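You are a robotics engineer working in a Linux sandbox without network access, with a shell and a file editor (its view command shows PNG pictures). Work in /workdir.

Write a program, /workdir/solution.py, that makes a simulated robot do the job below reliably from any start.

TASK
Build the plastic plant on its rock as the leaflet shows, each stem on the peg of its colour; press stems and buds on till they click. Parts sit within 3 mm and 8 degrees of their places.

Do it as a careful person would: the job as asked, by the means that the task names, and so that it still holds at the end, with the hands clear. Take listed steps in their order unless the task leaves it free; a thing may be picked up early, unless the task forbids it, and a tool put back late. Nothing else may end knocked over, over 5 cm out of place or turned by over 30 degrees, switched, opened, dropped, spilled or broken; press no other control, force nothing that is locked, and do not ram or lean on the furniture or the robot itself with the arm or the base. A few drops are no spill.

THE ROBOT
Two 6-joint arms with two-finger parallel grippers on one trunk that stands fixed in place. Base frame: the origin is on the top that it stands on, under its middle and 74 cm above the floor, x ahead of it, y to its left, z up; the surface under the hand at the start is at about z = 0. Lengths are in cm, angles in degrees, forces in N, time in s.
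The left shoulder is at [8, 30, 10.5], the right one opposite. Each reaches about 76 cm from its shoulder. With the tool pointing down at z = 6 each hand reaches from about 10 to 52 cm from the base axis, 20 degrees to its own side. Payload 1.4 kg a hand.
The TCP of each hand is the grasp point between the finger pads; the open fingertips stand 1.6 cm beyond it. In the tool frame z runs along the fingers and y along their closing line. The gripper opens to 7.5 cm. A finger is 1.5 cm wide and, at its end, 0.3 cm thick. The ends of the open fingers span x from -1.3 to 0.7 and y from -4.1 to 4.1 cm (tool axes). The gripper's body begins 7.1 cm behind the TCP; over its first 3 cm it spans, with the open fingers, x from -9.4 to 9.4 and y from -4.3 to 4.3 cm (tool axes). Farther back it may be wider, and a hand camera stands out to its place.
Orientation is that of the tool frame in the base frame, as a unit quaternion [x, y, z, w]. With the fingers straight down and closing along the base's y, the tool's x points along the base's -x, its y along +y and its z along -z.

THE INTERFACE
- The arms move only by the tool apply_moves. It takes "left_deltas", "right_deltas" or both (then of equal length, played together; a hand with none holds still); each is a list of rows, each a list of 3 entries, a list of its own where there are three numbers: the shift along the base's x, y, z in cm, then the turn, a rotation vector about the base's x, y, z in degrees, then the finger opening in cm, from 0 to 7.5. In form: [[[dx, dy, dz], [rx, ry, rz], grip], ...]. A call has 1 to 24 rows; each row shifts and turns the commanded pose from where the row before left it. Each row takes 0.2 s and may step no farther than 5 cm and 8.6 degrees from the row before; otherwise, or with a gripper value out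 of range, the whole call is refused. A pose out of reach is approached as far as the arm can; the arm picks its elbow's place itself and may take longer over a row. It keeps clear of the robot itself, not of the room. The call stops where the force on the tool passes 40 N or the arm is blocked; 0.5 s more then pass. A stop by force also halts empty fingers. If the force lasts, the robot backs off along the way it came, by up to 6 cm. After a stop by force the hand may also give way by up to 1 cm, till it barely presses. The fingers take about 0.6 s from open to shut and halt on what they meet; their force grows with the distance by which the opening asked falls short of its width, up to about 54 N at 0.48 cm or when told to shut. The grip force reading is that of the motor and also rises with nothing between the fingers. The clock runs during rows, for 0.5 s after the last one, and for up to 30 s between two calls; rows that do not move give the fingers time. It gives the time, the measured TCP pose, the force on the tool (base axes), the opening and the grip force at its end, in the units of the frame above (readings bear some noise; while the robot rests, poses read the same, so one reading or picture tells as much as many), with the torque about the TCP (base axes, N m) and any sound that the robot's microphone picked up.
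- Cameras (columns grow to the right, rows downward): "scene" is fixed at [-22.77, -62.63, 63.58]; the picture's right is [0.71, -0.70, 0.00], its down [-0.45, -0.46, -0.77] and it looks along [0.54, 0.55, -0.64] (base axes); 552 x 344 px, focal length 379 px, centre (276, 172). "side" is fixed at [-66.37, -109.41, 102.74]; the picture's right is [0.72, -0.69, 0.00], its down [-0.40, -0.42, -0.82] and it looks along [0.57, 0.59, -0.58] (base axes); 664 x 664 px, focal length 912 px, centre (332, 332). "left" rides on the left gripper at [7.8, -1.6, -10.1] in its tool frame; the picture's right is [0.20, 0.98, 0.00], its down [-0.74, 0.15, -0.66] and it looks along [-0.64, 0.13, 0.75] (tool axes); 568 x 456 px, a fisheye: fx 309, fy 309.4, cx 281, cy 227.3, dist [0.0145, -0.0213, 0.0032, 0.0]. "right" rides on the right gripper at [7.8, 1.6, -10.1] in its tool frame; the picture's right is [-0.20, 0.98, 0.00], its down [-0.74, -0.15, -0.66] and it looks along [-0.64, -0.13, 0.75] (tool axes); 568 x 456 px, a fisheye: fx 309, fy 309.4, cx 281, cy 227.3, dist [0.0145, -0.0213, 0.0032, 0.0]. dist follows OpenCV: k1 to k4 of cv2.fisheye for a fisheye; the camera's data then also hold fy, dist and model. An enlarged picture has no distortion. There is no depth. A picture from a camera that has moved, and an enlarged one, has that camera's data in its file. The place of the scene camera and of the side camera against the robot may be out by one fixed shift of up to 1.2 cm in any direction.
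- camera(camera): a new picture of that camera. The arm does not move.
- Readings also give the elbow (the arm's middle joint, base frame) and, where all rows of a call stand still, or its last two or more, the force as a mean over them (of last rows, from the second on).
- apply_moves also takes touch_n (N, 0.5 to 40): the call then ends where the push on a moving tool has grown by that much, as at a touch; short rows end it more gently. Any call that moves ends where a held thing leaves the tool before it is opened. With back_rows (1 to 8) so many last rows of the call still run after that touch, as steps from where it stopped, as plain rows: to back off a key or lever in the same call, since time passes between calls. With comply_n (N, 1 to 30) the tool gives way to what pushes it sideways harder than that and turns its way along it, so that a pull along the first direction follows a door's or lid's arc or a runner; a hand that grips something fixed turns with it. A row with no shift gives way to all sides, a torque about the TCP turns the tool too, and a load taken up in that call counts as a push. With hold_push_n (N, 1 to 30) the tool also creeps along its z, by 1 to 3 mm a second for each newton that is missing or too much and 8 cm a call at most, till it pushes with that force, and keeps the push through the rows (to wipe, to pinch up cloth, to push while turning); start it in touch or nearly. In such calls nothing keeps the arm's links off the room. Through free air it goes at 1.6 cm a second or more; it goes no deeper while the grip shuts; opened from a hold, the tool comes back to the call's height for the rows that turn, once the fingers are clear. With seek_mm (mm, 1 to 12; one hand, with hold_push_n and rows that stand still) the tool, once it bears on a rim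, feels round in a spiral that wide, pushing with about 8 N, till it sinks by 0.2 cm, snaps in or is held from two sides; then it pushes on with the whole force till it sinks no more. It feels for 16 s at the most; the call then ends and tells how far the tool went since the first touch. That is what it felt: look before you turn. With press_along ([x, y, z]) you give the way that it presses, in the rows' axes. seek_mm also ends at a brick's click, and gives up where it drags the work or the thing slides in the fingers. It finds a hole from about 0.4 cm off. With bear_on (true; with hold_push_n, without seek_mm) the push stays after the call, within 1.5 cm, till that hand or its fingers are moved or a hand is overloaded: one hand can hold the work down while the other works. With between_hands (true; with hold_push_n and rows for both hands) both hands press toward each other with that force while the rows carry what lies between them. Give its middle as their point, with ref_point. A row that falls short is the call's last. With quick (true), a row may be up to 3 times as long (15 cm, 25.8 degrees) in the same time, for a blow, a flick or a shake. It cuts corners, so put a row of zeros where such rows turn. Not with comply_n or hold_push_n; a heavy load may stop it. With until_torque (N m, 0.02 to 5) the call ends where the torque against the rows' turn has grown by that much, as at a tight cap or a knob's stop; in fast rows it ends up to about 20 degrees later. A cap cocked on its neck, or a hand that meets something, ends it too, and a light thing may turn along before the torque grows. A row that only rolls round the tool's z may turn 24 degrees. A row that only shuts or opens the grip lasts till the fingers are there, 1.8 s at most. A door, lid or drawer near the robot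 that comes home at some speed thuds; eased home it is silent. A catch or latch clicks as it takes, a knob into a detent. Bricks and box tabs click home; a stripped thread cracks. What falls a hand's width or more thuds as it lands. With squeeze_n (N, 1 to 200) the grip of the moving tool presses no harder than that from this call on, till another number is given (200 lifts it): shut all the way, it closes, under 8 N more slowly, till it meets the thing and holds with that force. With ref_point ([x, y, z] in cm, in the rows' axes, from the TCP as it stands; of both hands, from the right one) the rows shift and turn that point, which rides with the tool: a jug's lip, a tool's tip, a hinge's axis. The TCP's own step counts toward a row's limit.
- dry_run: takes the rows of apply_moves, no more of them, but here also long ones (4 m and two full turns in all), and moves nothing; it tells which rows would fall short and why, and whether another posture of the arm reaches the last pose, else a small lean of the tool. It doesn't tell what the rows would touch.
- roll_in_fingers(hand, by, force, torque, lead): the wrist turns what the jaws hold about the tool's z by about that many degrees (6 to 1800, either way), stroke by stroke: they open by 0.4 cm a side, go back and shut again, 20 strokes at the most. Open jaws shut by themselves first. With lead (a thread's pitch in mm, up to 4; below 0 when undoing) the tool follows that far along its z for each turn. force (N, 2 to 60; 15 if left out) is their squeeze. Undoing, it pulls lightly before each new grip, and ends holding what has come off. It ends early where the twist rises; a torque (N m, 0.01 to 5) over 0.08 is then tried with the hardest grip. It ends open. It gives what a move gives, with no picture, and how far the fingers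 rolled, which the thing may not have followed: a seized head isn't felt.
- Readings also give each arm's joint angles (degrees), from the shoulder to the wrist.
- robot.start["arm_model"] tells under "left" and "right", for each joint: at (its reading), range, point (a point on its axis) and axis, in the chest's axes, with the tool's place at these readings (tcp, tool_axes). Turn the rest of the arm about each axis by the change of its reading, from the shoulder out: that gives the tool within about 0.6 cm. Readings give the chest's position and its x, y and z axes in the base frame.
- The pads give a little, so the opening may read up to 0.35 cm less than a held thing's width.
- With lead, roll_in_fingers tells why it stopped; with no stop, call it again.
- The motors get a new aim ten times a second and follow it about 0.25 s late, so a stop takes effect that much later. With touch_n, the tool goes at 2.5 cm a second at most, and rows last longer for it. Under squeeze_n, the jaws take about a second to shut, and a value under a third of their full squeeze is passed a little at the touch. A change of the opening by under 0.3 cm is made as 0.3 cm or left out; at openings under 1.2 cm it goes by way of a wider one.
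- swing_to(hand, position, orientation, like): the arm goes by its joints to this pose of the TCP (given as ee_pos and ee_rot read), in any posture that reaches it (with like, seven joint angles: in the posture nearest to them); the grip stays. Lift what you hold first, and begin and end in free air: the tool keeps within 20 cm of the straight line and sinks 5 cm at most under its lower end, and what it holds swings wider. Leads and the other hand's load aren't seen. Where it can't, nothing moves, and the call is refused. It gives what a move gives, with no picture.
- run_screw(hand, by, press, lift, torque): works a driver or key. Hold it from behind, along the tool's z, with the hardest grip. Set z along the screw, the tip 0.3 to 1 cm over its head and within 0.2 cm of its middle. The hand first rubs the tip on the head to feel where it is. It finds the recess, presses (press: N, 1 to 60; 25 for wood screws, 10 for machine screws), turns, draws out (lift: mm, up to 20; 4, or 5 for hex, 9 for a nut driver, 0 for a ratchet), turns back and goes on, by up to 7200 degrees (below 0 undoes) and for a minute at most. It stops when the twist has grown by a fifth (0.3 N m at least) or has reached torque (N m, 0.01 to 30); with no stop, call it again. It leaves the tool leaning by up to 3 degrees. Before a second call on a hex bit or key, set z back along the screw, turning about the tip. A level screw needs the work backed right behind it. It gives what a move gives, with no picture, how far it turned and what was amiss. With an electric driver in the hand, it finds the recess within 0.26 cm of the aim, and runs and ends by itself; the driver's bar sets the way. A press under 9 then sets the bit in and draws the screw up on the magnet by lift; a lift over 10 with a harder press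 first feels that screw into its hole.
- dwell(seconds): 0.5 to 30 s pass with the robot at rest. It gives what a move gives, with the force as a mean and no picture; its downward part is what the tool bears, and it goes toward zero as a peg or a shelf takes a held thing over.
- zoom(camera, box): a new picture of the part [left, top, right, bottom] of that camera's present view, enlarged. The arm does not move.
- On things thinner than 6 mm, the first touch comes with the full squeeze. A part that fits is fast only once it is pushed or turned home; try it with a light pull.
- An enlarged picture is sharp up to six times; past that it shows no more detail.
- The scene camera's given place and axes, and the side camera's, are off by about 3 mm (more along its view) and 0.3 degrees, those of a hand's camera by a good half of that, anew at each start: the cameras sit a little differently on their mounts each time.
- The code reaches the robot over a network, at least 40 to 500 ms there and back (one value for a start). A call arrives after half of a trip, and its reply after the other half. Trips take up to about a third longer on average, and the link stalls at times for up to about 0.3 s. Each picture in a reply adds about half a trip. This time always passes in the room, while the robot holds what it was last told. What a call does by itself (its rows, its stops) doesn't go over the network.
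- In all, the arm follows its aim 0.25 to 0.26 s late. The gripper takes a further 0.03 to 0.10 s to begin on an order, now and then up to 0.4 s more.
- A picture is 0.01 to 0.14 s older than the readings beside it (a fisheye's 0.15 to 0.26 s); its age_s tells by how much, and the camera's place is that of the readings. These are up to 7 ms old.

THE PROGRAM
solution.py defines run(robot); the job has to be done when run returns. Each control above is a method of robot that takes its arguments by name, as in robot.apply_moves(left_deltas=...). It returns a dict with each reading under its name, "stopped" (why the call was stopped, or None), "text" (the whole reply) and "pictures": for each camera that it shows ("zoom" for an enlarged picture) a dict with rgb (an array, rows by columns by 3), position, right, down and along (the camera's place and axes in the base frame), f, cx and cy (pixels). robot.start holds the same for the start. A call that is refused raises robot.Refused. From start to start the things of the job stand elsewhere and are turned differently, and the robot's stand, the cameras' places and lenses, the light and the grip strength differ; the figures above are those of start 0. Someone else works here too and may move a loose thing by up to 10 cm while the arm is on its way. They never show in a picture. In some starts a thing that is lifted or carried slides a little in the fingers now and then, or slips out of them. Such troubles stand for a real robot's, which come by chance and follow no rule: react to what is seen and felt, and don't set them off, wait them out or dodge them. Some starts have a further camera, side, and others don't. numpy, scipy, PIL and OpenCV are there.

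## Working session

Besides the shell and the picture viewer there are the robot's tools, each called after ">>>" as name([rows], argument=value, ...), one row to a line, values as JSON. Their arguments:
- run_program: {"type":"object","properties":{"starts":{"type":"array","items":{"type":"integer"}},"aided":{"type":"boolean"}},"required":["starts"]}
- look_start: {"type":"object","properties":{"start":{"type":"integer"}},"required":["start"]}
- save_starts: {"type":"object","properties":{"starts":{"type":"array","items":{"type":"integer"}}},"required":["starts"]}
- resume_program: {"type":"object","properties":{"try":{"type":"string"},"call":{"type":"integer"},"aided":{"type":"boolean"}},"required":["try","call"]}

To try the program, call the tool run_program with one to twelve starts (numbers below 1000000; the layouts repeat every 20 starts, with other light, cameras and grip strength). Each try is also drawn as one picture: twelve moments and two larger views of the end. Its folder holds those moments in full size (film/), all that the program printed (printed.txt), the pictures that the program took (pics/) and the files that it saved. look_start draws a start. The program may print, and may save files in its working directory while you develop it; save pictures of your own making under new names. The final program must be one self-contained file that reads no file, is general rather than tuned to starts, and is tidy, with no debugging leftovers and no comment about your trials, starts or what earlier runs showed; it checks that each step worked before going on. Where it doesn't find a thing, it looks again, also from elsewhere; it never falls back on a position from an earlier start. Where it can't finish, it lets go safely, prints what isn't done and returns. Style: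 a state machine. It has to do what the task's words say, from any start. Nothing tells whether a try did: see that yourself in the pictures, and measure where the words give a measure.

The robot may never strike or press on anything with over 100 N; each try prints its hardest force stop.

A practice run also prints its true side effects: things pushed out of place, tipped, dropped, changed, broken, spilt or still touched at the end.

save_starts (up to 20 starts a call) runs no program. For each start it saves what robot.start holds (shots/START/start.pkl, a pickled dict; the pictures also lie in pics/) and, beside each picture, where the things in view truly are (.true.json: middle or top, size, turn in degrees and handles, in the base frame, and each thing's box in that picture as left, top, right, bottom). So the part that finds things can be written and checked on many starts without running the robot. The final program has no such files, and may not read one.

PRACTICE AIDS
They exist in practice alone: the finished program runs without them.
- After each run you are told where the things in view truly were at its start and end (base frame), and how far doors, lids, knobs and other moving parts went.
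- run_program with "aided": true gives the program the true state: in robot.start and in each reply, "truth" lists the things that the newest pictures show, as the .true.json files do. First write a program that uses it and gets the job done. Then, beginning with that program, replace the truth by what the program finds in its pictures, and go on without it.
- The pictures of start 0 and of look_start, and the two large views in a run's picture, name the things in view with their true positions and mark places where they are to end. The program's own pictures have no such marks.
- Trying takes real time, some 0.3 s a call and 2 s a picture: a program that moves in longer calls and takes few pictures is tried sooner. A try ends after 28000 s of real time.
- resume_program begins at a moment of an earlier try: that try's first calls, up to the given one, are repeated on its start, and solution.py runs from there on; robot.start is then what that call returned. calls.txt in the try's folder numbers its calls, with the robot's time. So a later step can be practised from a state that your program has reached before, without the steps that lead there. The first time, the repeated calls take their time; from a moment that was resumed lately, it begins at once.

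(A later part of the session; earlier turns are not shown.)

View /workdir/tmp/m.png

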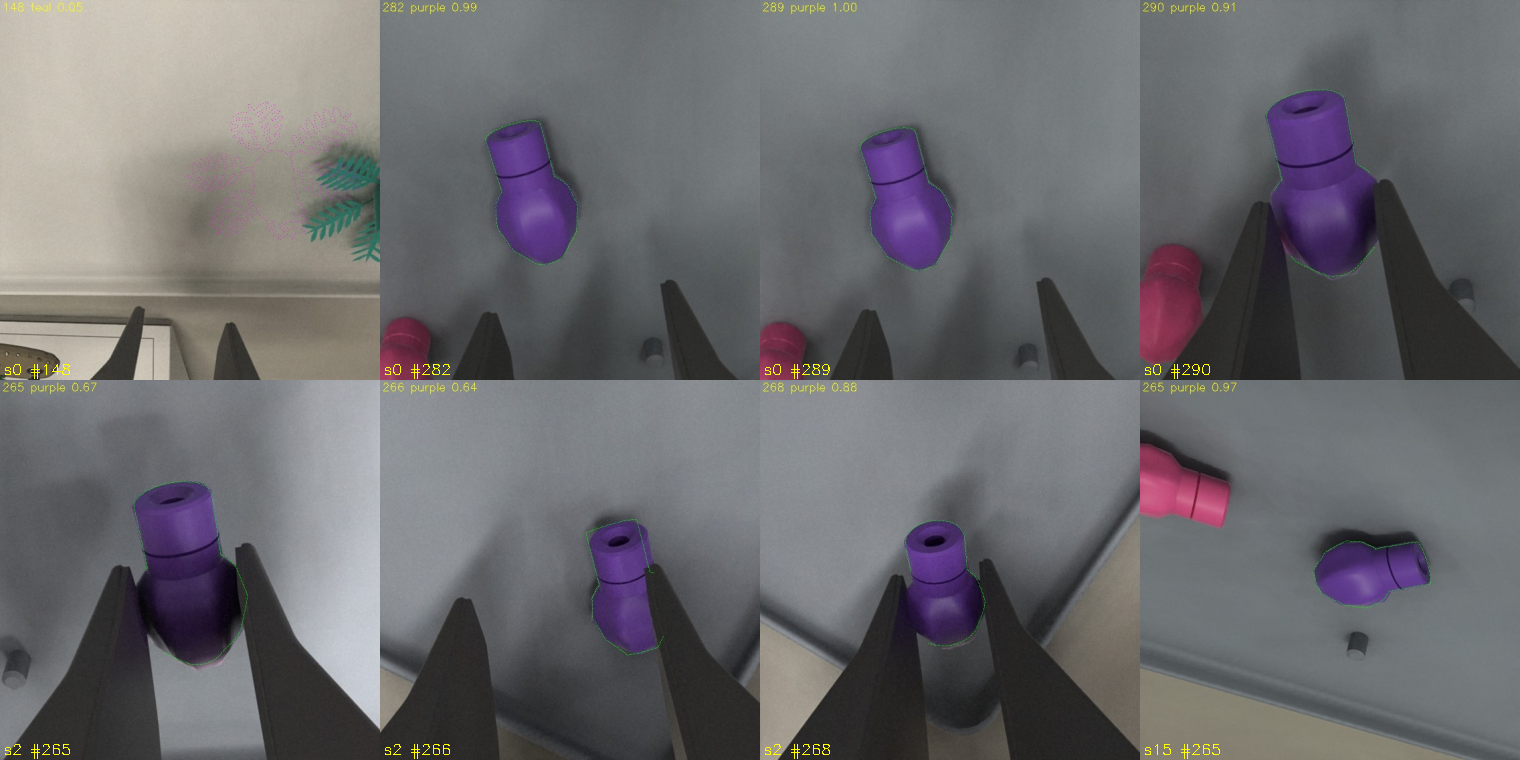

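```bash
cd /workdir; ls; wc -l src/*.py; cat b.sh; cat src/a_head.py
```

```text
b.sh
dev
pics
runs
shots
solution.py
src
start0
tmp
  210 src/a_head.py
  235 src/b_vision.py
  287 src/c_arm.py
  349 src/d_plan.py
  291 src/e_find.py
  325 src/f_job.py
 1697 total
#!/bin/bash
cd /workdir; cat src/a_head.py src/b_vision.py src/c_arm.py src/d_plan.py src/e_find.py "$@" dev/dbg.py > solution.py; python3 -c "import solution"
"""Builds the plastic plant on its rock.

One hand carries a part while the other one watches from the side. Outline models of the parts
are fitted to both hand cameras' pictures, and the part is steered until its hole is over its
peg or stem. Lengths are in cm, angles in degrees, forces in N.
"""
import heapq
from collections import Counter
from dataclasses import dataclass
from enum import Enum, auto
from functools import lru_cache
from itertools import combinations, islice

import cv2
import numpy as np
from scipy.optimize import least_squares
from scipy.spatial import cKDTree
from scipy.spatial.transform import Rotation

# --------------------------------------------------------------------------------------------
# Geometry

UP = np.array([0.0, 0.0, 1.0])
norm = np.linalg.norm


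def unit(v):
    return v / (norm(v, axis=-1, keepdims=True) + 1e-12)


def turn(axis, angle):
    """Rotation matrix about the base's x (0), y (1) or z (2)."""
    c, s = np.cos(np.radians(angle)), np.sin(np.radians(angle))
    i, j = (axis + 1) % 3, (axis + 2) % 3
    matrix = np.eye(3)
    matrix[i, i], matrix[i, j], matrix[j, i], matrix[j, j] = c, -s, s, c
    return matrix


def rotation(vector):
    return Rotation.from_rotvec(vector, degrees=True).as_matrix()


def rotation_vector(matrix):
    return Rotation.from_matrix(matrix).as_rotvec(degrees=True)


def angle_between(a, b):
    return np.degrees(np.arctan2(norm(np.cross(a, b)), a @ b))


def swing(a, b):
    """The shortest rotation that takes direction a to direction b."""
    axis = np.cross(a, b)
    return rotation(unit(axis if norm(axis) > 1e-9 else np.roll(a, 1)) * angle_between(a, b))


def bearing(v):
    return np.degrees(np.arctan2(v[1], v[0]))


def wrap(angle, period=360.0):
    return (angle + period / 2) % period - period / 2


def leaning(yaw, pitch):
    """Tool orientation with the fingers tipped from straight down toward the bearing yaw."""
    return turn(2, yaw) @ turn(1, -pitch) @ np.diag([-1.0, 1.0, -1.0])


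class Pose:
    def __init__(self, p, R=None):
        self.p = np.array(p, float)
        self.R = np.eye(3) if R is None else np.array(R, float)

    def __matmul__(self, other):
        if isinstance(other, Pose):
            return Pose(self.R @ other.p + self.p, self.R @ other.R)
        return np.asarray(other, float) @ self.R.T + self.p

    @property
    def axis(self):
        return self.R[:, 2]

    def inverse(self):
        return Pose(-self.R.T @ self.p, self.R.T)

    def shifted(self, by):
        return Pose(self.p + by, self.R)

    def turned(self, matrix, about=None):
        about = self.p if about is None else about
        return Pose(about + matrix @ (self.p - about), matrix @ self.R)

    @property
    def tilt(self):
        return angle_between(self.axis, UP)

    def along(self, distance):
        return self.p + self.axis * distance


class Shape:
    """A union of convex pieces, each given by its corners."""

    def __init__(self, *pieces):
        self.pieces = pieces
        self.corners = np.concatenate(pieces)
        self.starts = np.cumsum([0] + [len(piece) for piece in pieces])

    def placed(self, pose):
        return Shape(*[pose @ piece for piece in self.pieces])


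def lathe(*profile, sides=24):
    """Corners of a convex solid of revolution from (radius, height) pairs."""
    a = np.linspace(0, 2 * np.pi, sides, endpoint=False)
    return np.concatenate([np.c_[r * np.cos(a), r * np.sin(a), np.full(sides, z)]
                           for r, z in profile])


# --------------------------------------------------------------------------------------------
# The kit. Every part has its origin at the mouth of its hole and its z along the hole.

PLANT = {  # stem colour: its rings from the bottom up, and its bud
    "white": (("green", "red", "yellow"), "orange"),
    "black": (("green", "teal", "teal", "red", "yellow"), "purple"),
    "brown": (("green", "green", "teal", "teal", "red", "yellow"), "pink"),
}
STEPS = [  # (stem, part) in the leaflet's order
    *((stem, stem) for stem in PLANT),
    *((stem, ring) for colour in ("green", "teal", "red", "yellow")
      for stem, (rings, _) in PLANT.items() for ring in rings if ring == colour),
    *((stem, bud) for stem, (_, bud) in PLANT.items())]
PEG_PLACES = {"white": 7.0, "black": -7.0, "brown": 0.0}  # along the rock
STAGGER = 25.0     # turn of each ring's leaves against those under it
HUB_HEIGHT = 1.8   # also that of a stem's socket
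HOLE_DEPTH = 0.9
PEG_HEIGHT = 0.95
ROD_RADIUS = 0.2
ROCK_TOP = 1.9
TRAY_FLOOR = 0.4
STEM_LENGTH = {stem: HUB_HEIGHT * (1 + len(rings)) + HOLE_DEPTH for stem, (rings, _) in PLANT.items()}
HUES = {"green": (122, 24), "teal": (170, 20), "red": (2, 14), "yellow": (47, 14),
        "purple": (265, 25), "pink": (334, 15), "orange": (24, 12), "brown": (18, 13)}


def blade(length, width):
    """Flat outline of a leaf that points along x."""
    steps = ((0.0, 0.25), (0.32, 0.8), (0.62, 1.0), (0.86, 0.6), (1.0, 0.07))
    return np.array([[t * length, side * w * width / 2] for t, w in steps for side in (1, -1)])


def ring_shape(count, slope, blades):
    hub = lathe((0.59, 0), (0.635, 0.05), (0.635, HUB_HEIGHT - 0.05), (0.59, HUB_HEIGHT))
    leaves = [np.array([[x + 0.55, y, 0.15 + slope * x + face]
                        for x, y in flat for face in (-0.012, 0.012)]) for flat in blades]
    return Shape(hub, *[leaf @ turn(2, 360 / count * i).T for i in range(count) for leaf in leaves])


def frond():
    blades = [blade(2.33, 0.22)]
    for i, length in enumerate((0.6, 0.74, 0.8, 0.78, 0.69, 0.52)):
        for side in (1, -1):
            blades.append(blade(length, 0.18) @ turn(2, side * 65)[:2, :2].T + [0.53 + 0.278 * i, 0])
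    return blades


def rod_piece(bottom, top):
    return lathe((ROD_RADIUS, bottom), (ROD_RADIUS, top - 0.06), (0.14, top), sides=16)


SOCKET = lathe((0.7, 0), (0.7, HUB_HEIGHT))
DISC = lathe((1.35, -0.02), (1.35, 0), sides=40)
PEG = Shape(DISC, lathe((0.3, 0), (0.3, PEG_HEIGHT - 0.11), (0.2, PEG_HEIGHT)))
BUD = Shape(lathe((0.62, 0), (0.62, 1.3)),
            lathe((0.68, 1.27), (0.865, 1.49), (0.97, 1.95), (0.8, 2.52), (0.38, 3.02)))


@dataclass(eq=False)
class Kind:
    form: str
    colour: str
    shape: Shape
    radius: float       # of the whole part
    height: float
    grip_height: float  # where the fingers take it
    grip_width: float
    period: float = 0.0  # turn after which it looks the same; 0 for round parts

    @property
    def opening(self):
        return max(2.6, self.grip_width + 1.3)


def ring_kind(colour, count, slope, blades):
    shape = ring_shape(count, slope, blades)
    return Kind("ring", colour, shape, shape.corners[:, 0].max(), HUB_HEIGHT, 1.6, 1.27, 360 / count)


KINDS = {kind.colour: kind for kind in (
    ring_kind("green", 6, 0.245, [blade(2.52, 1.34)]),
    ring_kind("teal", 6, 0.26, frond()),
    ring_kind("red", 7, 0.32, [blade(1.92, 0.82)]),
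    ring_kind("yellow", 8, 0.41, [blade(1.55, 0.54)]),
    *(Kind("bud", bud, BUD, 1.0, 3.05, 1.95, 1.95) for _, bud in PLANT.values()),
    *(Kind("stem", colour, Shape(SOCKET, rod_piece(HUB_HEIGHT, length)), 0.7, length,
           max(3.6, length - 6.0), 2 * ROD_RADIUS) for colour, length in STEM_LENGTH.items()))}
DISCS = {stem: Kind("disc", stem, Shape(DISC), 1.35, 0, 0, 0) for stem in PLANT}  # under the pegs
```

```bash
cd /workdir; cat src/b_vision.py
```

```text
# --------------------------------------------------------------------------------------------
# Pictures

def sample(image, pixels):
    """Bilinear look-up; zero outside the picture."""
    flat = pixels.reshape(-1, 2).astype(np.float32)
    padded = np.concatenate([flat, np.zeros((-len(flat) % 1024, 2), np.float32)])
    values = cv2.remap(image, padded.reshape(-1, 1024, 2), None, cv2.INTER_LINEAR)
    depth = image.shape[2:]
    return values.reshape((-1,) + depth)[:len(flat)].reshape(pixels.shape[:-1] + depth)


def ramp(value, low, high):
    return np.clip((value - low) / (high - low), 0, 1)


def blur(image, sigma):
    return cv2.GaussianBlur(image, (0, 0), sigma)


class Lens:
    """A camera's place and projection."""

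    def __init__(self, picture, pose):
        self.pose = pose
        self.f = np.array([picture["f"], picture.get("fy", picture["f"])], float)
        self.centre = np.array([picture["cx"], picture["cy"]], float)
        self.bend = picture["dist"] if picture.get("model") == "fisheye" else None
        self.size = np.array(picture["rgb"].shape[1::-1])

    def stretch(self, angle):
        return 1 + sum(k * angle ** (2 * i + 2) for i, k in enumerate(self.bend))

    def project(self, points):
        local = (np.asarray(points, float) - self.pose.p) @ self.pose.R
        if self.bend is None:
            return self.centre + self.f * local[..., :2] / np.maximum(local[..., 2:], 0.5)
        angle = np.arctan2(norm(local[..., :2], axis=-1, keepdims=True), local[..., 2:])
        return self.centre + self.f * unit(local[..., :2]) * angle * self.stretch(np.minimum(angle, 1.3))

    def ray(self, pixels):
        flat = (np.asarray(pixels, float) - self.centre) / self.f
        if self.bend is None:
            return unit(np.concatenate([flat, np.ones_like(flat[..., :1])], -1) @ self.pose.R.T)
        radius = angle = norm(flat, axis=-1, keepdims=True)
        for _ in range(5):
            angle = radius / self.stretch(angle)
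        return np.concatenate([unit(flat) * np.sin(angle), np.cos(angle)], -1) @ self.pose.R.T

    def scale(self, point):
        """Pixels per cm at this point."""
        across = unit(np.cross(point - self.pose.p, self.pose.R[:, 1]))
        return norm(self.project(point + 0.1 * across) - self.project(point)) / 0.1

    def shows(self, pixels, margin=4):
        return ((pixels > margin) & (pixels < self.size - 1 - margin)).all(-1)


def picture_pose(picture):
    return Pose(picture["position"], np.array([picture[k] for k in ("right", "down", "along")]).T)


class View(Lens):
    """A picture with its camera, and the colours and edges in it."""

    def __init__(self, picture, pose):
        super().__init__(picture, pose)
        smooth = blur(picture["rgb"].astype(np.float32), 0.8)
        self.hsv = cv2.cvtColor(smooth / 255, cv2.COLOR_RGB2HSV)
        self.log = np.log(smooth + 25)
        self.grain = max(0.04, 3.5 * np.median(norm(self.log[:, 2:] - self.log[:, :-2], axis=-1)))
        self.tints = {}
        self.covered = np.zeros(self.size[::-1], np.uint8)
        if self.bend is not None:
            self.covered[:] = 255
            cv2.circle(self.covered, tuple(int(c) for c in self.centre), int(0.97 * self.f[0]), 0, -1)

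    def tint(self, colour):
        """How much each pixel looks like a part of this colour, from 0 to 1."""
        if colour not in self.tints:
            hue, saturation, value = cv2.split(self.hsv)
            if colour == "black":
                like = ramp(value, 0.38, 0.24) * ramp(saturation * value, 0.09, 0.05)
            elif colour == "white":
                like = ramp(value, 0.25, 0.4) * ramp(saturation, 0.26, 0.16)
            else:
                middle, width = HUES[colour]
                least = 0.2 if colour in ("green", "teal", "purple") else 0.33
                like = (ramp(abs(wrap(hue - middle)), width + 3, width - 3)
                        * ramp(saturation, least, least + 0.2) * ramp(value, 0.03, 0.08))
            self.tints[colour] = like.astype(np.float32)
        return self.tints[colour]

    def border(self, colour, pixels, normals):
        """How much each place looks like the border of a part, the normal pointing out of it."""
        step = norm(sample(self.log, pixels + 1.2 * normals)
                    - sample(self.log, pixels - 1.2 * normals), axis=-1)
        edge = step ** 2 / (step ** 2 + self.grain ** 2) * (0.6 + 0.4 * ramp(step, 0, 0.6))
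        tint = self.tint(colour)
        inside, outside = sample(tint, pixels - 2 * normals), sample(tint, pixels + 2 * normals)
        if colour == "white":
            return edge * (0.1 + 0.9 * inside)
        return edge * (0.05 * (1 - outside) + 0.95 * inside * (1 - 0.9 * outside))

    def silhouette(self, shape, pose):
        """The filled silhouette, and the corner numbers that each edge of a piece runs between."""
        pixels = self.project(pose @ shape.corners).astype(np.float32)
        mask = np.zeros(self.size[::-1], np.uint8)
        edges = []
        for first, end in zip(shape.starts, shape.starts[1:]):
            hull = cv2.convexHull(pixels[first:end], returnPoints=False)[:, 0] + first
            cv2.fillConvexPoly(mask, np.round(pixels[hull] * 16).astype(np.int32), 255, 8, 4)
            edges.append(np.c_[hull, np.roll(hull, -1)])
        return mask, np.concatenate(edges), pixels

    def cover(self, shape, pose):
        """Marks the part of the picture that this shape hides from later fits."""
        self.covered |= cv2.dilate(self.silhouette(shape, pose)[0], np.ones((7, 7)))

    def bares(self, points):
        """The share of these points that lies in the picture and is not hidden."""
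        pixels = self.project(points)
        return (self.shows(pixels) & (sample(self.covered, pixels) < 100)).mean()

    def outline(self, shape, pose, hidden=None, spacing=3.0):
        """Points on the visible outline (in the shape's frame) and their normals in the picture."""
        mask, edges, pixels = self.silhouette(shape, pose)
        runs = pixels[edges[:, 1]] - pixels[edges[:, 0]]
        lengths = norm(runs, axis=1)
        ends = np.cumsum(lengths)
        marks = np.arange(spacing / 2, ends[-1], max(spacing, ends[-1] / 1500))
        which = np.searchsorted(ends, marks)
        share = ((ends[which] - marks) / lengths[which])[:, None]
        points = shape.corners[edges[which, 0]] * share + shape.corners[edges[which, 1]] * (1 - share)
        normals = unit(runs[which] @ [[0, -1], [1, 0]])
        pixels = self.project(pose @ points)
        free = self.shows(pixels) & (sample(mask, pixels + 2 * normals) < 100)
        free &= sample(self.covered, pixels) < 100
        if hidden is not None:
            free &= sample(self.silhouette(hidden, pose)[0], pixels) < 100
        return points[free], normals[free]


@dataclass
class Match:
    pose: Pose
    quality: float  # share of the outline that the picture bears out


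def shortlist(view, shape, colour, guesses, reach, hidden, count):
    """Slides each guess over the picture; returns the poses where the outline fits best."""
    scale = view.scale(guesses[0].p)
    cell = max(1.0, 0.07 * scale)
    gx, gy = cv2.Sobel(view.log, -1, 1, 0) / 4, cv2.Sobel(view.log, -1, 0, 1) / 4
    xx, yy, xy = (gx * gx).sum(-1), (gy * gy).sum(-1), (gx * gy).sum(-1)
    tint = view.tint(colour)
    weight = cv2.dilate(tint, np.ones((5, 5))) / (xx + yy + view.grain ** 2)
    contrast = 0.5 if colour == "white" else 3.0
    features = np.dstack([(xx - yy) * weight, 2 * xy * weight,
                          cv2.Sobel(tint, -1, 1, 0) * contrast / 4, cv2.Sobel(tint, -1, 0, 1) * contrast / 4])
    features = blur(cv2.resize(features.astype(np.float32), None, fx=1 / cell, fy=1 / cell,
                               interpolation=cv2.INTER_AREA), 1.0)
    span = int(reach * scale / cell) + 1
    padded = cv2.copyMakeBorder(features, span, span + 2, span, span + 2, cv2.BORDER_CONSTANT)
    shifts = np.stack(np.meshgrid(*[np.arange(-span, span + 1)] * 2), -1)
    nearness = 1 - 0.25 * (norm(shifts, axis=-1) / span) ** 2
    found = []
    for guess in guesses:
        points, normals = view.outline(shape, guess, hidden)
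        if len(points) < 8:
            continue
        cells = np.round((view.project(guess @ points) + 0.5) / cell - 0.5).astype(int)
        (left, top), (width, height) = cells.min(0), np.ptp(cells, axis=0) + 1
        nx, ny = normals.T
        template = np.zeros((height, width, 4), np.float32)
        np.add.at(template, (cells[:, 1] - top, cells[:, 0] - left),
                  np.c_[nx * nx - ny * ny, 2 * nx * ny, -nx, -ny] / len(points))
        window = padded[top:top + height + 2 * span, left:left + width + 2 * span]
        score = cv2.matchTemplate(window, template, cv2.TM_CCORR) * nearness
        for _ in range(2):
            _, best, _, spot = cv2.minMaxLoc(score)
            cv2.circle(score, spot, 4, 0, -1)
            middle = guess @ points.mean(0)
            moved = view.ray(view.project(middle) + shifts[spot[1], spot[0]] * cell)
            found.append((best, guess.shifted(view.pose.p + moved * norm(middle - view.pose.p) - middle)))
    return [pose for _, pose in sorted(found, key=lambda entry: -entry[0])[:count]]


def refine(view, shape, colour, guess, spread, hidden):
    """Pulls the outline onto the borders near it. spread: the guess's doubt in cm and degrees."""
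    stiffness = np.diag(np.repeat(spread, 3) ** -2.0)
    pose, moved, quality = guess, np.zeros(6), 0.0
    for sigma in np.geomspace(max(1.5, 0.09 * view.scale(guess.p)), 1.2, 4):
        points, normals = view.outline(shape, pose, hidden)
        if len(points) < 8:
            return Match(guess, 0.0)
        probes = np.linspace(-2.5 * sigma, 2.5 * sigma, int(4 * sigma) + 7)
        window = np.exp(-0.5 * (probes / sigma) ** 2) * (probes[1] - probes[0])
        for _ in range(5):
            world = pose @ points
            pixels = view.project(world)
            pull = np.stack([((view.project(world + 0.01 * e) - pixels) * normals).sum(1) / 0.01
                             for e in np.eye(3)], 1)
            jacobian = np.c_[pull, np.radians(np.cross(world - pose.p, pull))]
            evidence = view.border(colour, pixels[:, None] + probes[:, None] * normals[:, None],
                                   normals[:, None])
            votes = evidence ** 2 * window
            total = votes.sum(1) + 1e-9
            weights = total / (total + 0.15) / (2 * sigma) ** 2
            step = 1.3 * np.linalg.solve(jacobian.T * weights @ jacobian + stiffness,
                                         jacobian.T * weights @ (votes @ probes / total) - stiffness @ moved)
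            moved += step
            pose = pose.turned(rotation(step[3:])).shifted(step[:3])
        quality = ramp(evidence[:, abs(probes) < 1.6].max(1), 0.08, 0.4).mean()
    return Match(pose, float(quality))


def match(view, shape, colour, guesses, reach, spread=(0.7, 3.0), hidden=None, tries=3):
    """The best fit of a shape within reach (cm across the view) of any of the guessed poses."""
    matches = [refine(view, shape, colour, pose, spread, hidden)
               for pose in shortlist(view, shape, colour, guesses, reach, hidden, tries)]
    return max(matches, key=lambda m: m.quality, default=Match(guesses[0], 0.0))


def spun(pose, span, step=4.0):
    """The pose turned about its own axis by every step within the span."""
    return [pose.turned(rotation(pose.axis * a)) for a in np.arange(-span / 2, span / 2 + 0.1, step)]


def rocked(view, pose, span, step=1.5):
    """The pose turned about the line of sight by every step within the span."""
    sight = unit(pose.p - view.pose.p)
    return [pose.turned(rotation(sight * a)) for a in np.arange(-span / 2, span / 2 + 0.1, step)]
```

```bash
cd /workdir; cat src/c_arm.py
```

```text
# --------------------------------------------------------------------------------------------
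# The arms

SHOULDER, ELBOW, WRIST_PITCH, WRIST_YAW = 1, 2, 3, 4
JOINT_LIMITS = np.array([[-148, 173], [-88, 118], [2, 175], [-88, 88], [2, 178], [-118, 118]], float)
DEAD_BAND = np.array([0.45, 0.12, 1.05, 0.95, 0.78, 0.8])  # by this a moving joint trails its aim
LOAD_BAND = np.array([0.0162, 0.0125, 0.0118, 0.0066])     # the shoulder by more, per cm that
                                                           # elbow, wrist, hand and TCP stand out
JOINT_STIFFNESS = np.radians([80, 80, 80, 10, 10, 10])     # N m per degree
SHAKE = np.r_[np.linspace(4, 1.4, 8) * np.resize([1, -1], 8), 0]  # in dead bands
UPPER_ARM, FOREARM, WRIST_LINK = 26.4, np.array([24.5, 0, 6.0]), 7.4
WRIST_TO_TCP = np.array([4.4, 0, 16.63])
FLANGE = turn(1, 90)


class Trouble(Exception):
    """A step did not go as it should."""


class NoWay(Trouble):
    """A pose cannot be reached; nothing has moved."""


class Arm:
    """Kinematics and state of one arm. joints = motor readings + learned zero offsets."""

    def __init__(self, side, reading):
        self.side = side
        self.sign = 1 if side == "right" else -1
        self.base = np.array(reading["chest position"]) + [6.0, -30.0 * self.sign, 0.0]
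        self.offsets = np.zeros(6)
        self.slack = np.full(6, 0.15)  # where a shaken joint comes to rest, from its aim
        self.read(reading)
        self.aim = self.motors.copy()
        self.opening = min(7.5, self.width)
        self.picture = reading["pictures"][side]
        self.mount = self.tool.inverse() @ picture_pose(self.picture)

    def read(self, reading):
        tool = Pose(reading[self.side + "_ee_pos"],
                    Rotation.from_quat(reading[self.side + "_ee_rot"]).as_matrix())
        self.motors = self.inverse(tool)[0]
        self.width = reading[self.side + "_gripper_width"]
        self.squeeze = reading[self.side + "_grip_force"]
        self.force = np.array(reading.get(self.side + "_mean force", reading[self.side + "_force"]))

    @property
    def joints(self):
        return self.motors + self.offsets

    @property
    def tool(self):
        return self.forward(self.joints)

    def chain(self, q):
        """The tool's pose, and a point on each joint's axis with that axis."""
        plane = turn(2, self.sign * q[0])
        shoulder = self.base + plane @ [2.0, 0, 0]
        elbow = shoulder + plane @ turn(1, q[1]) @ [0, 0, UPPER_ARM]
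        wrist = elbow + plane @ turn(1, q[1] + q[2] - 90) @ FOREARM
        link = plane @ turn(1, q[1] + q[2] + q[3] - 90)
        hand = wrist + link[:, 0] * WRIST_LINK
        yawed = link @ turn(2, self.sign * (90 - q[4]))
        R = yawed @ turn(0, self.sign * q[5]) @ FLANGE
        axes = [self.sign * UP, *[plane[:, 1]] * 3, -self.sign * link[:, 2], self.sign * yawed[:, 0]]
        return (Pose(hand + R @ WRIST_TO_TCP, R),
                np.array([self.base, shoulder, elbow, wrist, hand, hand]), np.array(axes))

    def forward(self, q):
        return self.chain(q)[0]

    def jacobian(self, q, point=None):
        """Shift of a point that rides with the tool, and the tool's turn, per degree of each joint."""
        tool, places, axes = self.chain(q)
        return np.r_[np.radians(np.cross(axes, (tool.p if point is None else point) - places)).T, axes.T]

    def inverse(self, tool):
        """Joint angles for a pose of the tool, and the cosine of the elbow's bend."""
        hand = tool.p - tool.R @ WRIST_TO_TCP - self.base
        heading = bearing(hand)
        R = turn(2, -heading) @ tool.R @ FLANGE.T
        pitch = bearing([R[0, 0], -R[2, 0]])
        R = turn(1, -pitch) @ R
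        yaw = bearing(R[:, 0])
        roll = bearing((turn(2, -yaw) @ R)[1:, 1])
        out = norm(hand[:2]) - 2.0 - WRIST_LINK * np.cos(np.radians(pitch))
        rise = hand[2] + WRIST_LINK * np.sin(np.radians(pitch))
        fore = norm(FOREARM)
        cosine = (out ** 2 + rise ** 2 - UPPER_ARM ** 2 - fore ** 2) / (2 * UPPER_ARM * fore)
        bend = np.arccos(np.clip(cosine, -1, 1))
        shoulder = bearing([rise, out]) - bearing([UPPER_ARM + fore * np.cos(bend), fore * np.sin(bend)])
        elbow = np.degrees(bend) + bearing(FOREARM[::2])
        return np.array([self.sign * heading, shoulder, elbow, pitch - shoulder - elbow + 90,
                         90 - self.sign * yaw, self.sign * roll]), cosine

    def solve(self, tool, margin=3.0):
        """Joint angles for a pose of the tool; None where it is out of reach."""
        q, cosine = self.inverse(tool)
        motors = q - self.offsets
        within = (motors > JOINT_LIMITS[:, 0] + margin) & (motors < JOINT_LIMITS[:, 1] - margin)
        return q if abs(cosine) < 0.93 and within.all() else None

    def posture(self, heading, distance, height, pitch):
        """Joint angles with the TCP so far from the arm's base, the heading counted inward."""
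        heading *= self.sign
        place = self.base * [1, 1, 0] + turn(2, heading) @ [distance, 0, height]
        q = self.inverse(Pose(place, leaning(heading, pitch)))[0]
        return np.clip(q, *(JOINT_LIMITS + [3, -3]).T + self.offsets)

    def overlooking(self, point):
        """Joint angles at which the camera looks down on a point."""
        way = (point - self.base)[:2]
        return self.posture(self.sign * bearing(way), np.clip(norm(way) - 14, 16, 36), 22, 15)

    def raised(self, q, height):
        """The joint angles at which the shoulder alone has lifted the tool by about this much."""
        return q + np.eye(6)[SHOULDER] * height / self.jacobian(q)[2, SHOULDER]

    def split(self, point, shift):
        """Splits a shift of a point on the tool: turns of wrist pitch, wrist yaw and shoulder,
        and the shift that each of them makes."""
        columns = self.jacobian(self.joints, point)[:3, [WRIST_PITCH, WRIST_YAW, SHOULDER]]
        turns = np.linalg.solve(columns, shift)
        return turns, (columns * turns).T

    def lens(self):
        return Lens(self.picture, self.tool @ self.mount)

    def dead_band(self, q):
        tool, places, axes = self.chain(q)
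        levers = (np.r_[places[2:5], [tool.p]] - places[SHOULDER]) @ np.cross(axes[SHOULDER], UP)
        return DEAD_BAND + np.eye(6)[SHOULDER] * abs(LOAD_BAND @ levers)

    def aims_along(self, waypoints, stride):
        """Motor aims, row by row, that lead through these joint angles in spite of the friction.

        The last aim lies in the middle of the dead bands, where the joints do not creep.
        """
        here, lead, aims = self.motors, np.zeros(6), []
        for q in waypoints:
            goal = q - self.offsets
            way = goal - here
            lead = np.clip(lead + way / 0.15, -1, 1)
            rows = int(max(norm(self.forward(goal).p - self.forward(here).p) / stride,
                           abs(way).sum() / 7.0)) + 1
            aims += [q + lead * self.dead_band(q) for q in np.linspace(here, goal, rows + 1)[1:]]
            here = goal
        return aims + [aims[-1]] * 3 + [here]

    def in_steps(self, aims):
        """The same aims with others put in wherever a row would be too long."""
        steps, last = [], self.aim
        for aim in aims:
            a, b = self.forward(last), self.forward(aim)
            count = int(max(norm(b.p - a.p) / 4.5, norm(rotation_vector(b.R @ a.R.T)) / 8.0)) + 1
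            steps += [last + (aim - last) * k / count for k in range(1, count + 1)]
            last = aim
        return steps

    def rows_for(self, aims):
        """Rows for apply_moves; the arm's aim then is the last of these."""
        rows = []
        for aim in aims:
            a, b = self.forward(self.aim), self.forward(aim)
            rows.append([(b.p - a.p).tolist(), rotation_vector(b.R @ a.R.T).tolist(), self.opening])
            self.aim = aim
        return rows


class Rig:
    """The robot: both arms and their cameras."""

    def __init__(self, robot):
        self.robot = robot
        self.arms = [Arm(side, robot.start) for side in ("left", "right")]
        self.clicked = False

    def other(self, arm):
        return self.arms[arm is self.arms[0]]

    def listen(self, reply):
        self.clicked |= "snap" in reply["text"] or "click" in reply["text"]
        return reply

    def send(self, aims, rest=0, **options):
        """Plays rows of motor aims ({arm: [aim, ...]}), then rests for some rows."""
        aims = {arm: arm.in_steps(rows) for arm, rows in aims.items()}
        count = max(len(rows) for rows in aims.values()) + rest
        aims = {arm: rows + [rows[-1] if rows else arm.aim] * (count - len(rows))
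                for arm, rows in aims.items()}
        for first in range(0, count, 24):
            reply = self.robot.apply_moves(**options, **{
                arm.side + "_deltas": arm.rows_for(rows[first:first + 24]) for arm, rows in aims.items()})
            self.listen(reply)
            for arm in self.arms:
                arm.read(reply)
            if reply["stopped"]:
                for arm in aims:
                    arm.aim = arm.motors.copy()
                raise Trouble("the arm was stopped: " + str(reply["stopped"]))

    def move(self, paths, stride=3.0, **options):
        """Moves through joint angles ({arm: [q, ...]})."""
        self.send({arm: arm.aims_along(path, stride) for arm, path in paths.items()}, **options)

    def glide(self, arm, goal, stride=1.0):
        """Moves the tool along a straight line."""
        start = arm.tool
        spin = rotation_vector(goal.R @ start.R.T)
        count = int(max(norm(goal.p - start.p) / stride, norm(spin) / 4)) + 1
        path = [arm.solve(start.turned(rotation(spin * t)).shifted((goal.p - start.p) * t), 0.0)
                for t in np.arange(1, count + 1) / count]
        if any(q is None for q in path):
            raise NoWay("the pose is out of reach")
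        self.move({arm: path})

    def steer(self, arm, point, goal, tolerance):
        """Turns the wrist till the shoulder alone would bring a point of the tool to the goal.

        A shake that dies away keeps the joints from sticking.
        """
        for _ in range(6):
            here = arm.tool @ point
            turns, shifts = arm.split(here, goal - here)
            moving = np.zeros(6, bool)
            moving[[WRIST_PITCH, WRIST_YAW]] = norm(shifts[:2], axis=1) > tolerance
            if not moving.any():
                return
            aim = arm.aim.copy()
            aim[moving] = (arm.motors - arm.slack)[moving] + turns[:2][moving[[WRIST_PITCH, WRIST_YAW]]]
            self.send({arm: [aim + moving * DEAD_BAND * share for share in SHAKE]})
            arm.slack += 0.4 * moving * (arm.motors - aim - arm.slack)

    def nod(self, arm, q):
        """Turns the shoulder alone to its angle in q; the other joints keep their aims."""
        shoulder = np.arange(6) == SHOULDER
        aims = arm.aims_along([np.where(shoulder, q, arm.joints)], 0.4)
        self.send({arm: [np.where(shoulder, aim, arm.aim) for aim in aims]})

    def lower(self, arm, point, goal):
        """Brings a point of the tool down to the goal's height by the shoulder alone."""
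        here = arm.tool @ point
        turns, shifts = arm.split(here, goal - here)
        if shifts[2, 2] < -0.08:
            self.nod(arm, arm.joints + turns[2])

    def descend(self, arm, goal, point, height, tolerance, short=0.0):
        """Comes down on a pose from this height, so that friction throws the tool off the least."""
        q = arm.solve(goal, 0.0)
        if q is None:
            raise NoWay("the pose is out of reach")
        self.glide(arm, arm.forward(arm.raised(q, height)))
        self.steer(arm, point, goal @ point, tolerance)
        self.lower(arm, point, goal @ point + UP * short)

    def press(self, arm, start, point, direction, force):
        """Pushes a point of the tool along a line with this force, keeping the tool as at start."""
        goal = start.shifted(direction * max(0.0, (arm.tool.p - start.p) @ direction))
        q, ahead = arm.solve(goal, 0.0), arm.solve(goal.shifted(direction), 0.0)
        if q is None or ahead is None:
            raise NoWay("the pose is out of reach")
        torques = np.degrees(arm.jacobian(q, goal @ point)[:3].T @ direction) * force / 100
        lead = np.clip((ahead - q) / 0.5, -1, 1) * arm.dead_band(q) * 0.7
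        self.send({arm: [q - arm.offsets + lead + torques / JOINT_STIFFNESS]}, rest=3)

    def relax(self, arm):
        """Takes off whatever force the arm exerts."""
        self.send({arm: [(arm.aim + arm.motors) / 2, arm.motors]}, rest=1)
        self.send({arm: [arm.motors]})

    def grip(self, arm, opening, squeeze=200):
        arm.opening = float(opening)
        self.send({arm: []}, rest=4, squeeze_n=squeeze)

    def look(self, arm, point=None, radius=None):
        """A picture from the hand's camera; enlarged to this radius round a point, if given."""
        if point is None:
            picture = self.listen(self.robot.camera(camera=arm.side))["pictures"][arm.side]
        else:
            lens = arm.lens()
            half = np.clip(radius * lens.scale(point), 38, lens.size.min() / 2 - 1)
            middle = np.clip(lens.project(point), half, lens.size - half)
            box = [int(v) for v in np.r_[middle - half, middle + half]]
            picture = self.listen(self.robot.zoom(camera=arm.side, box=box))["pictures"]["zoom"]
        return View(picture, arm.tool @ arm.mount)
```

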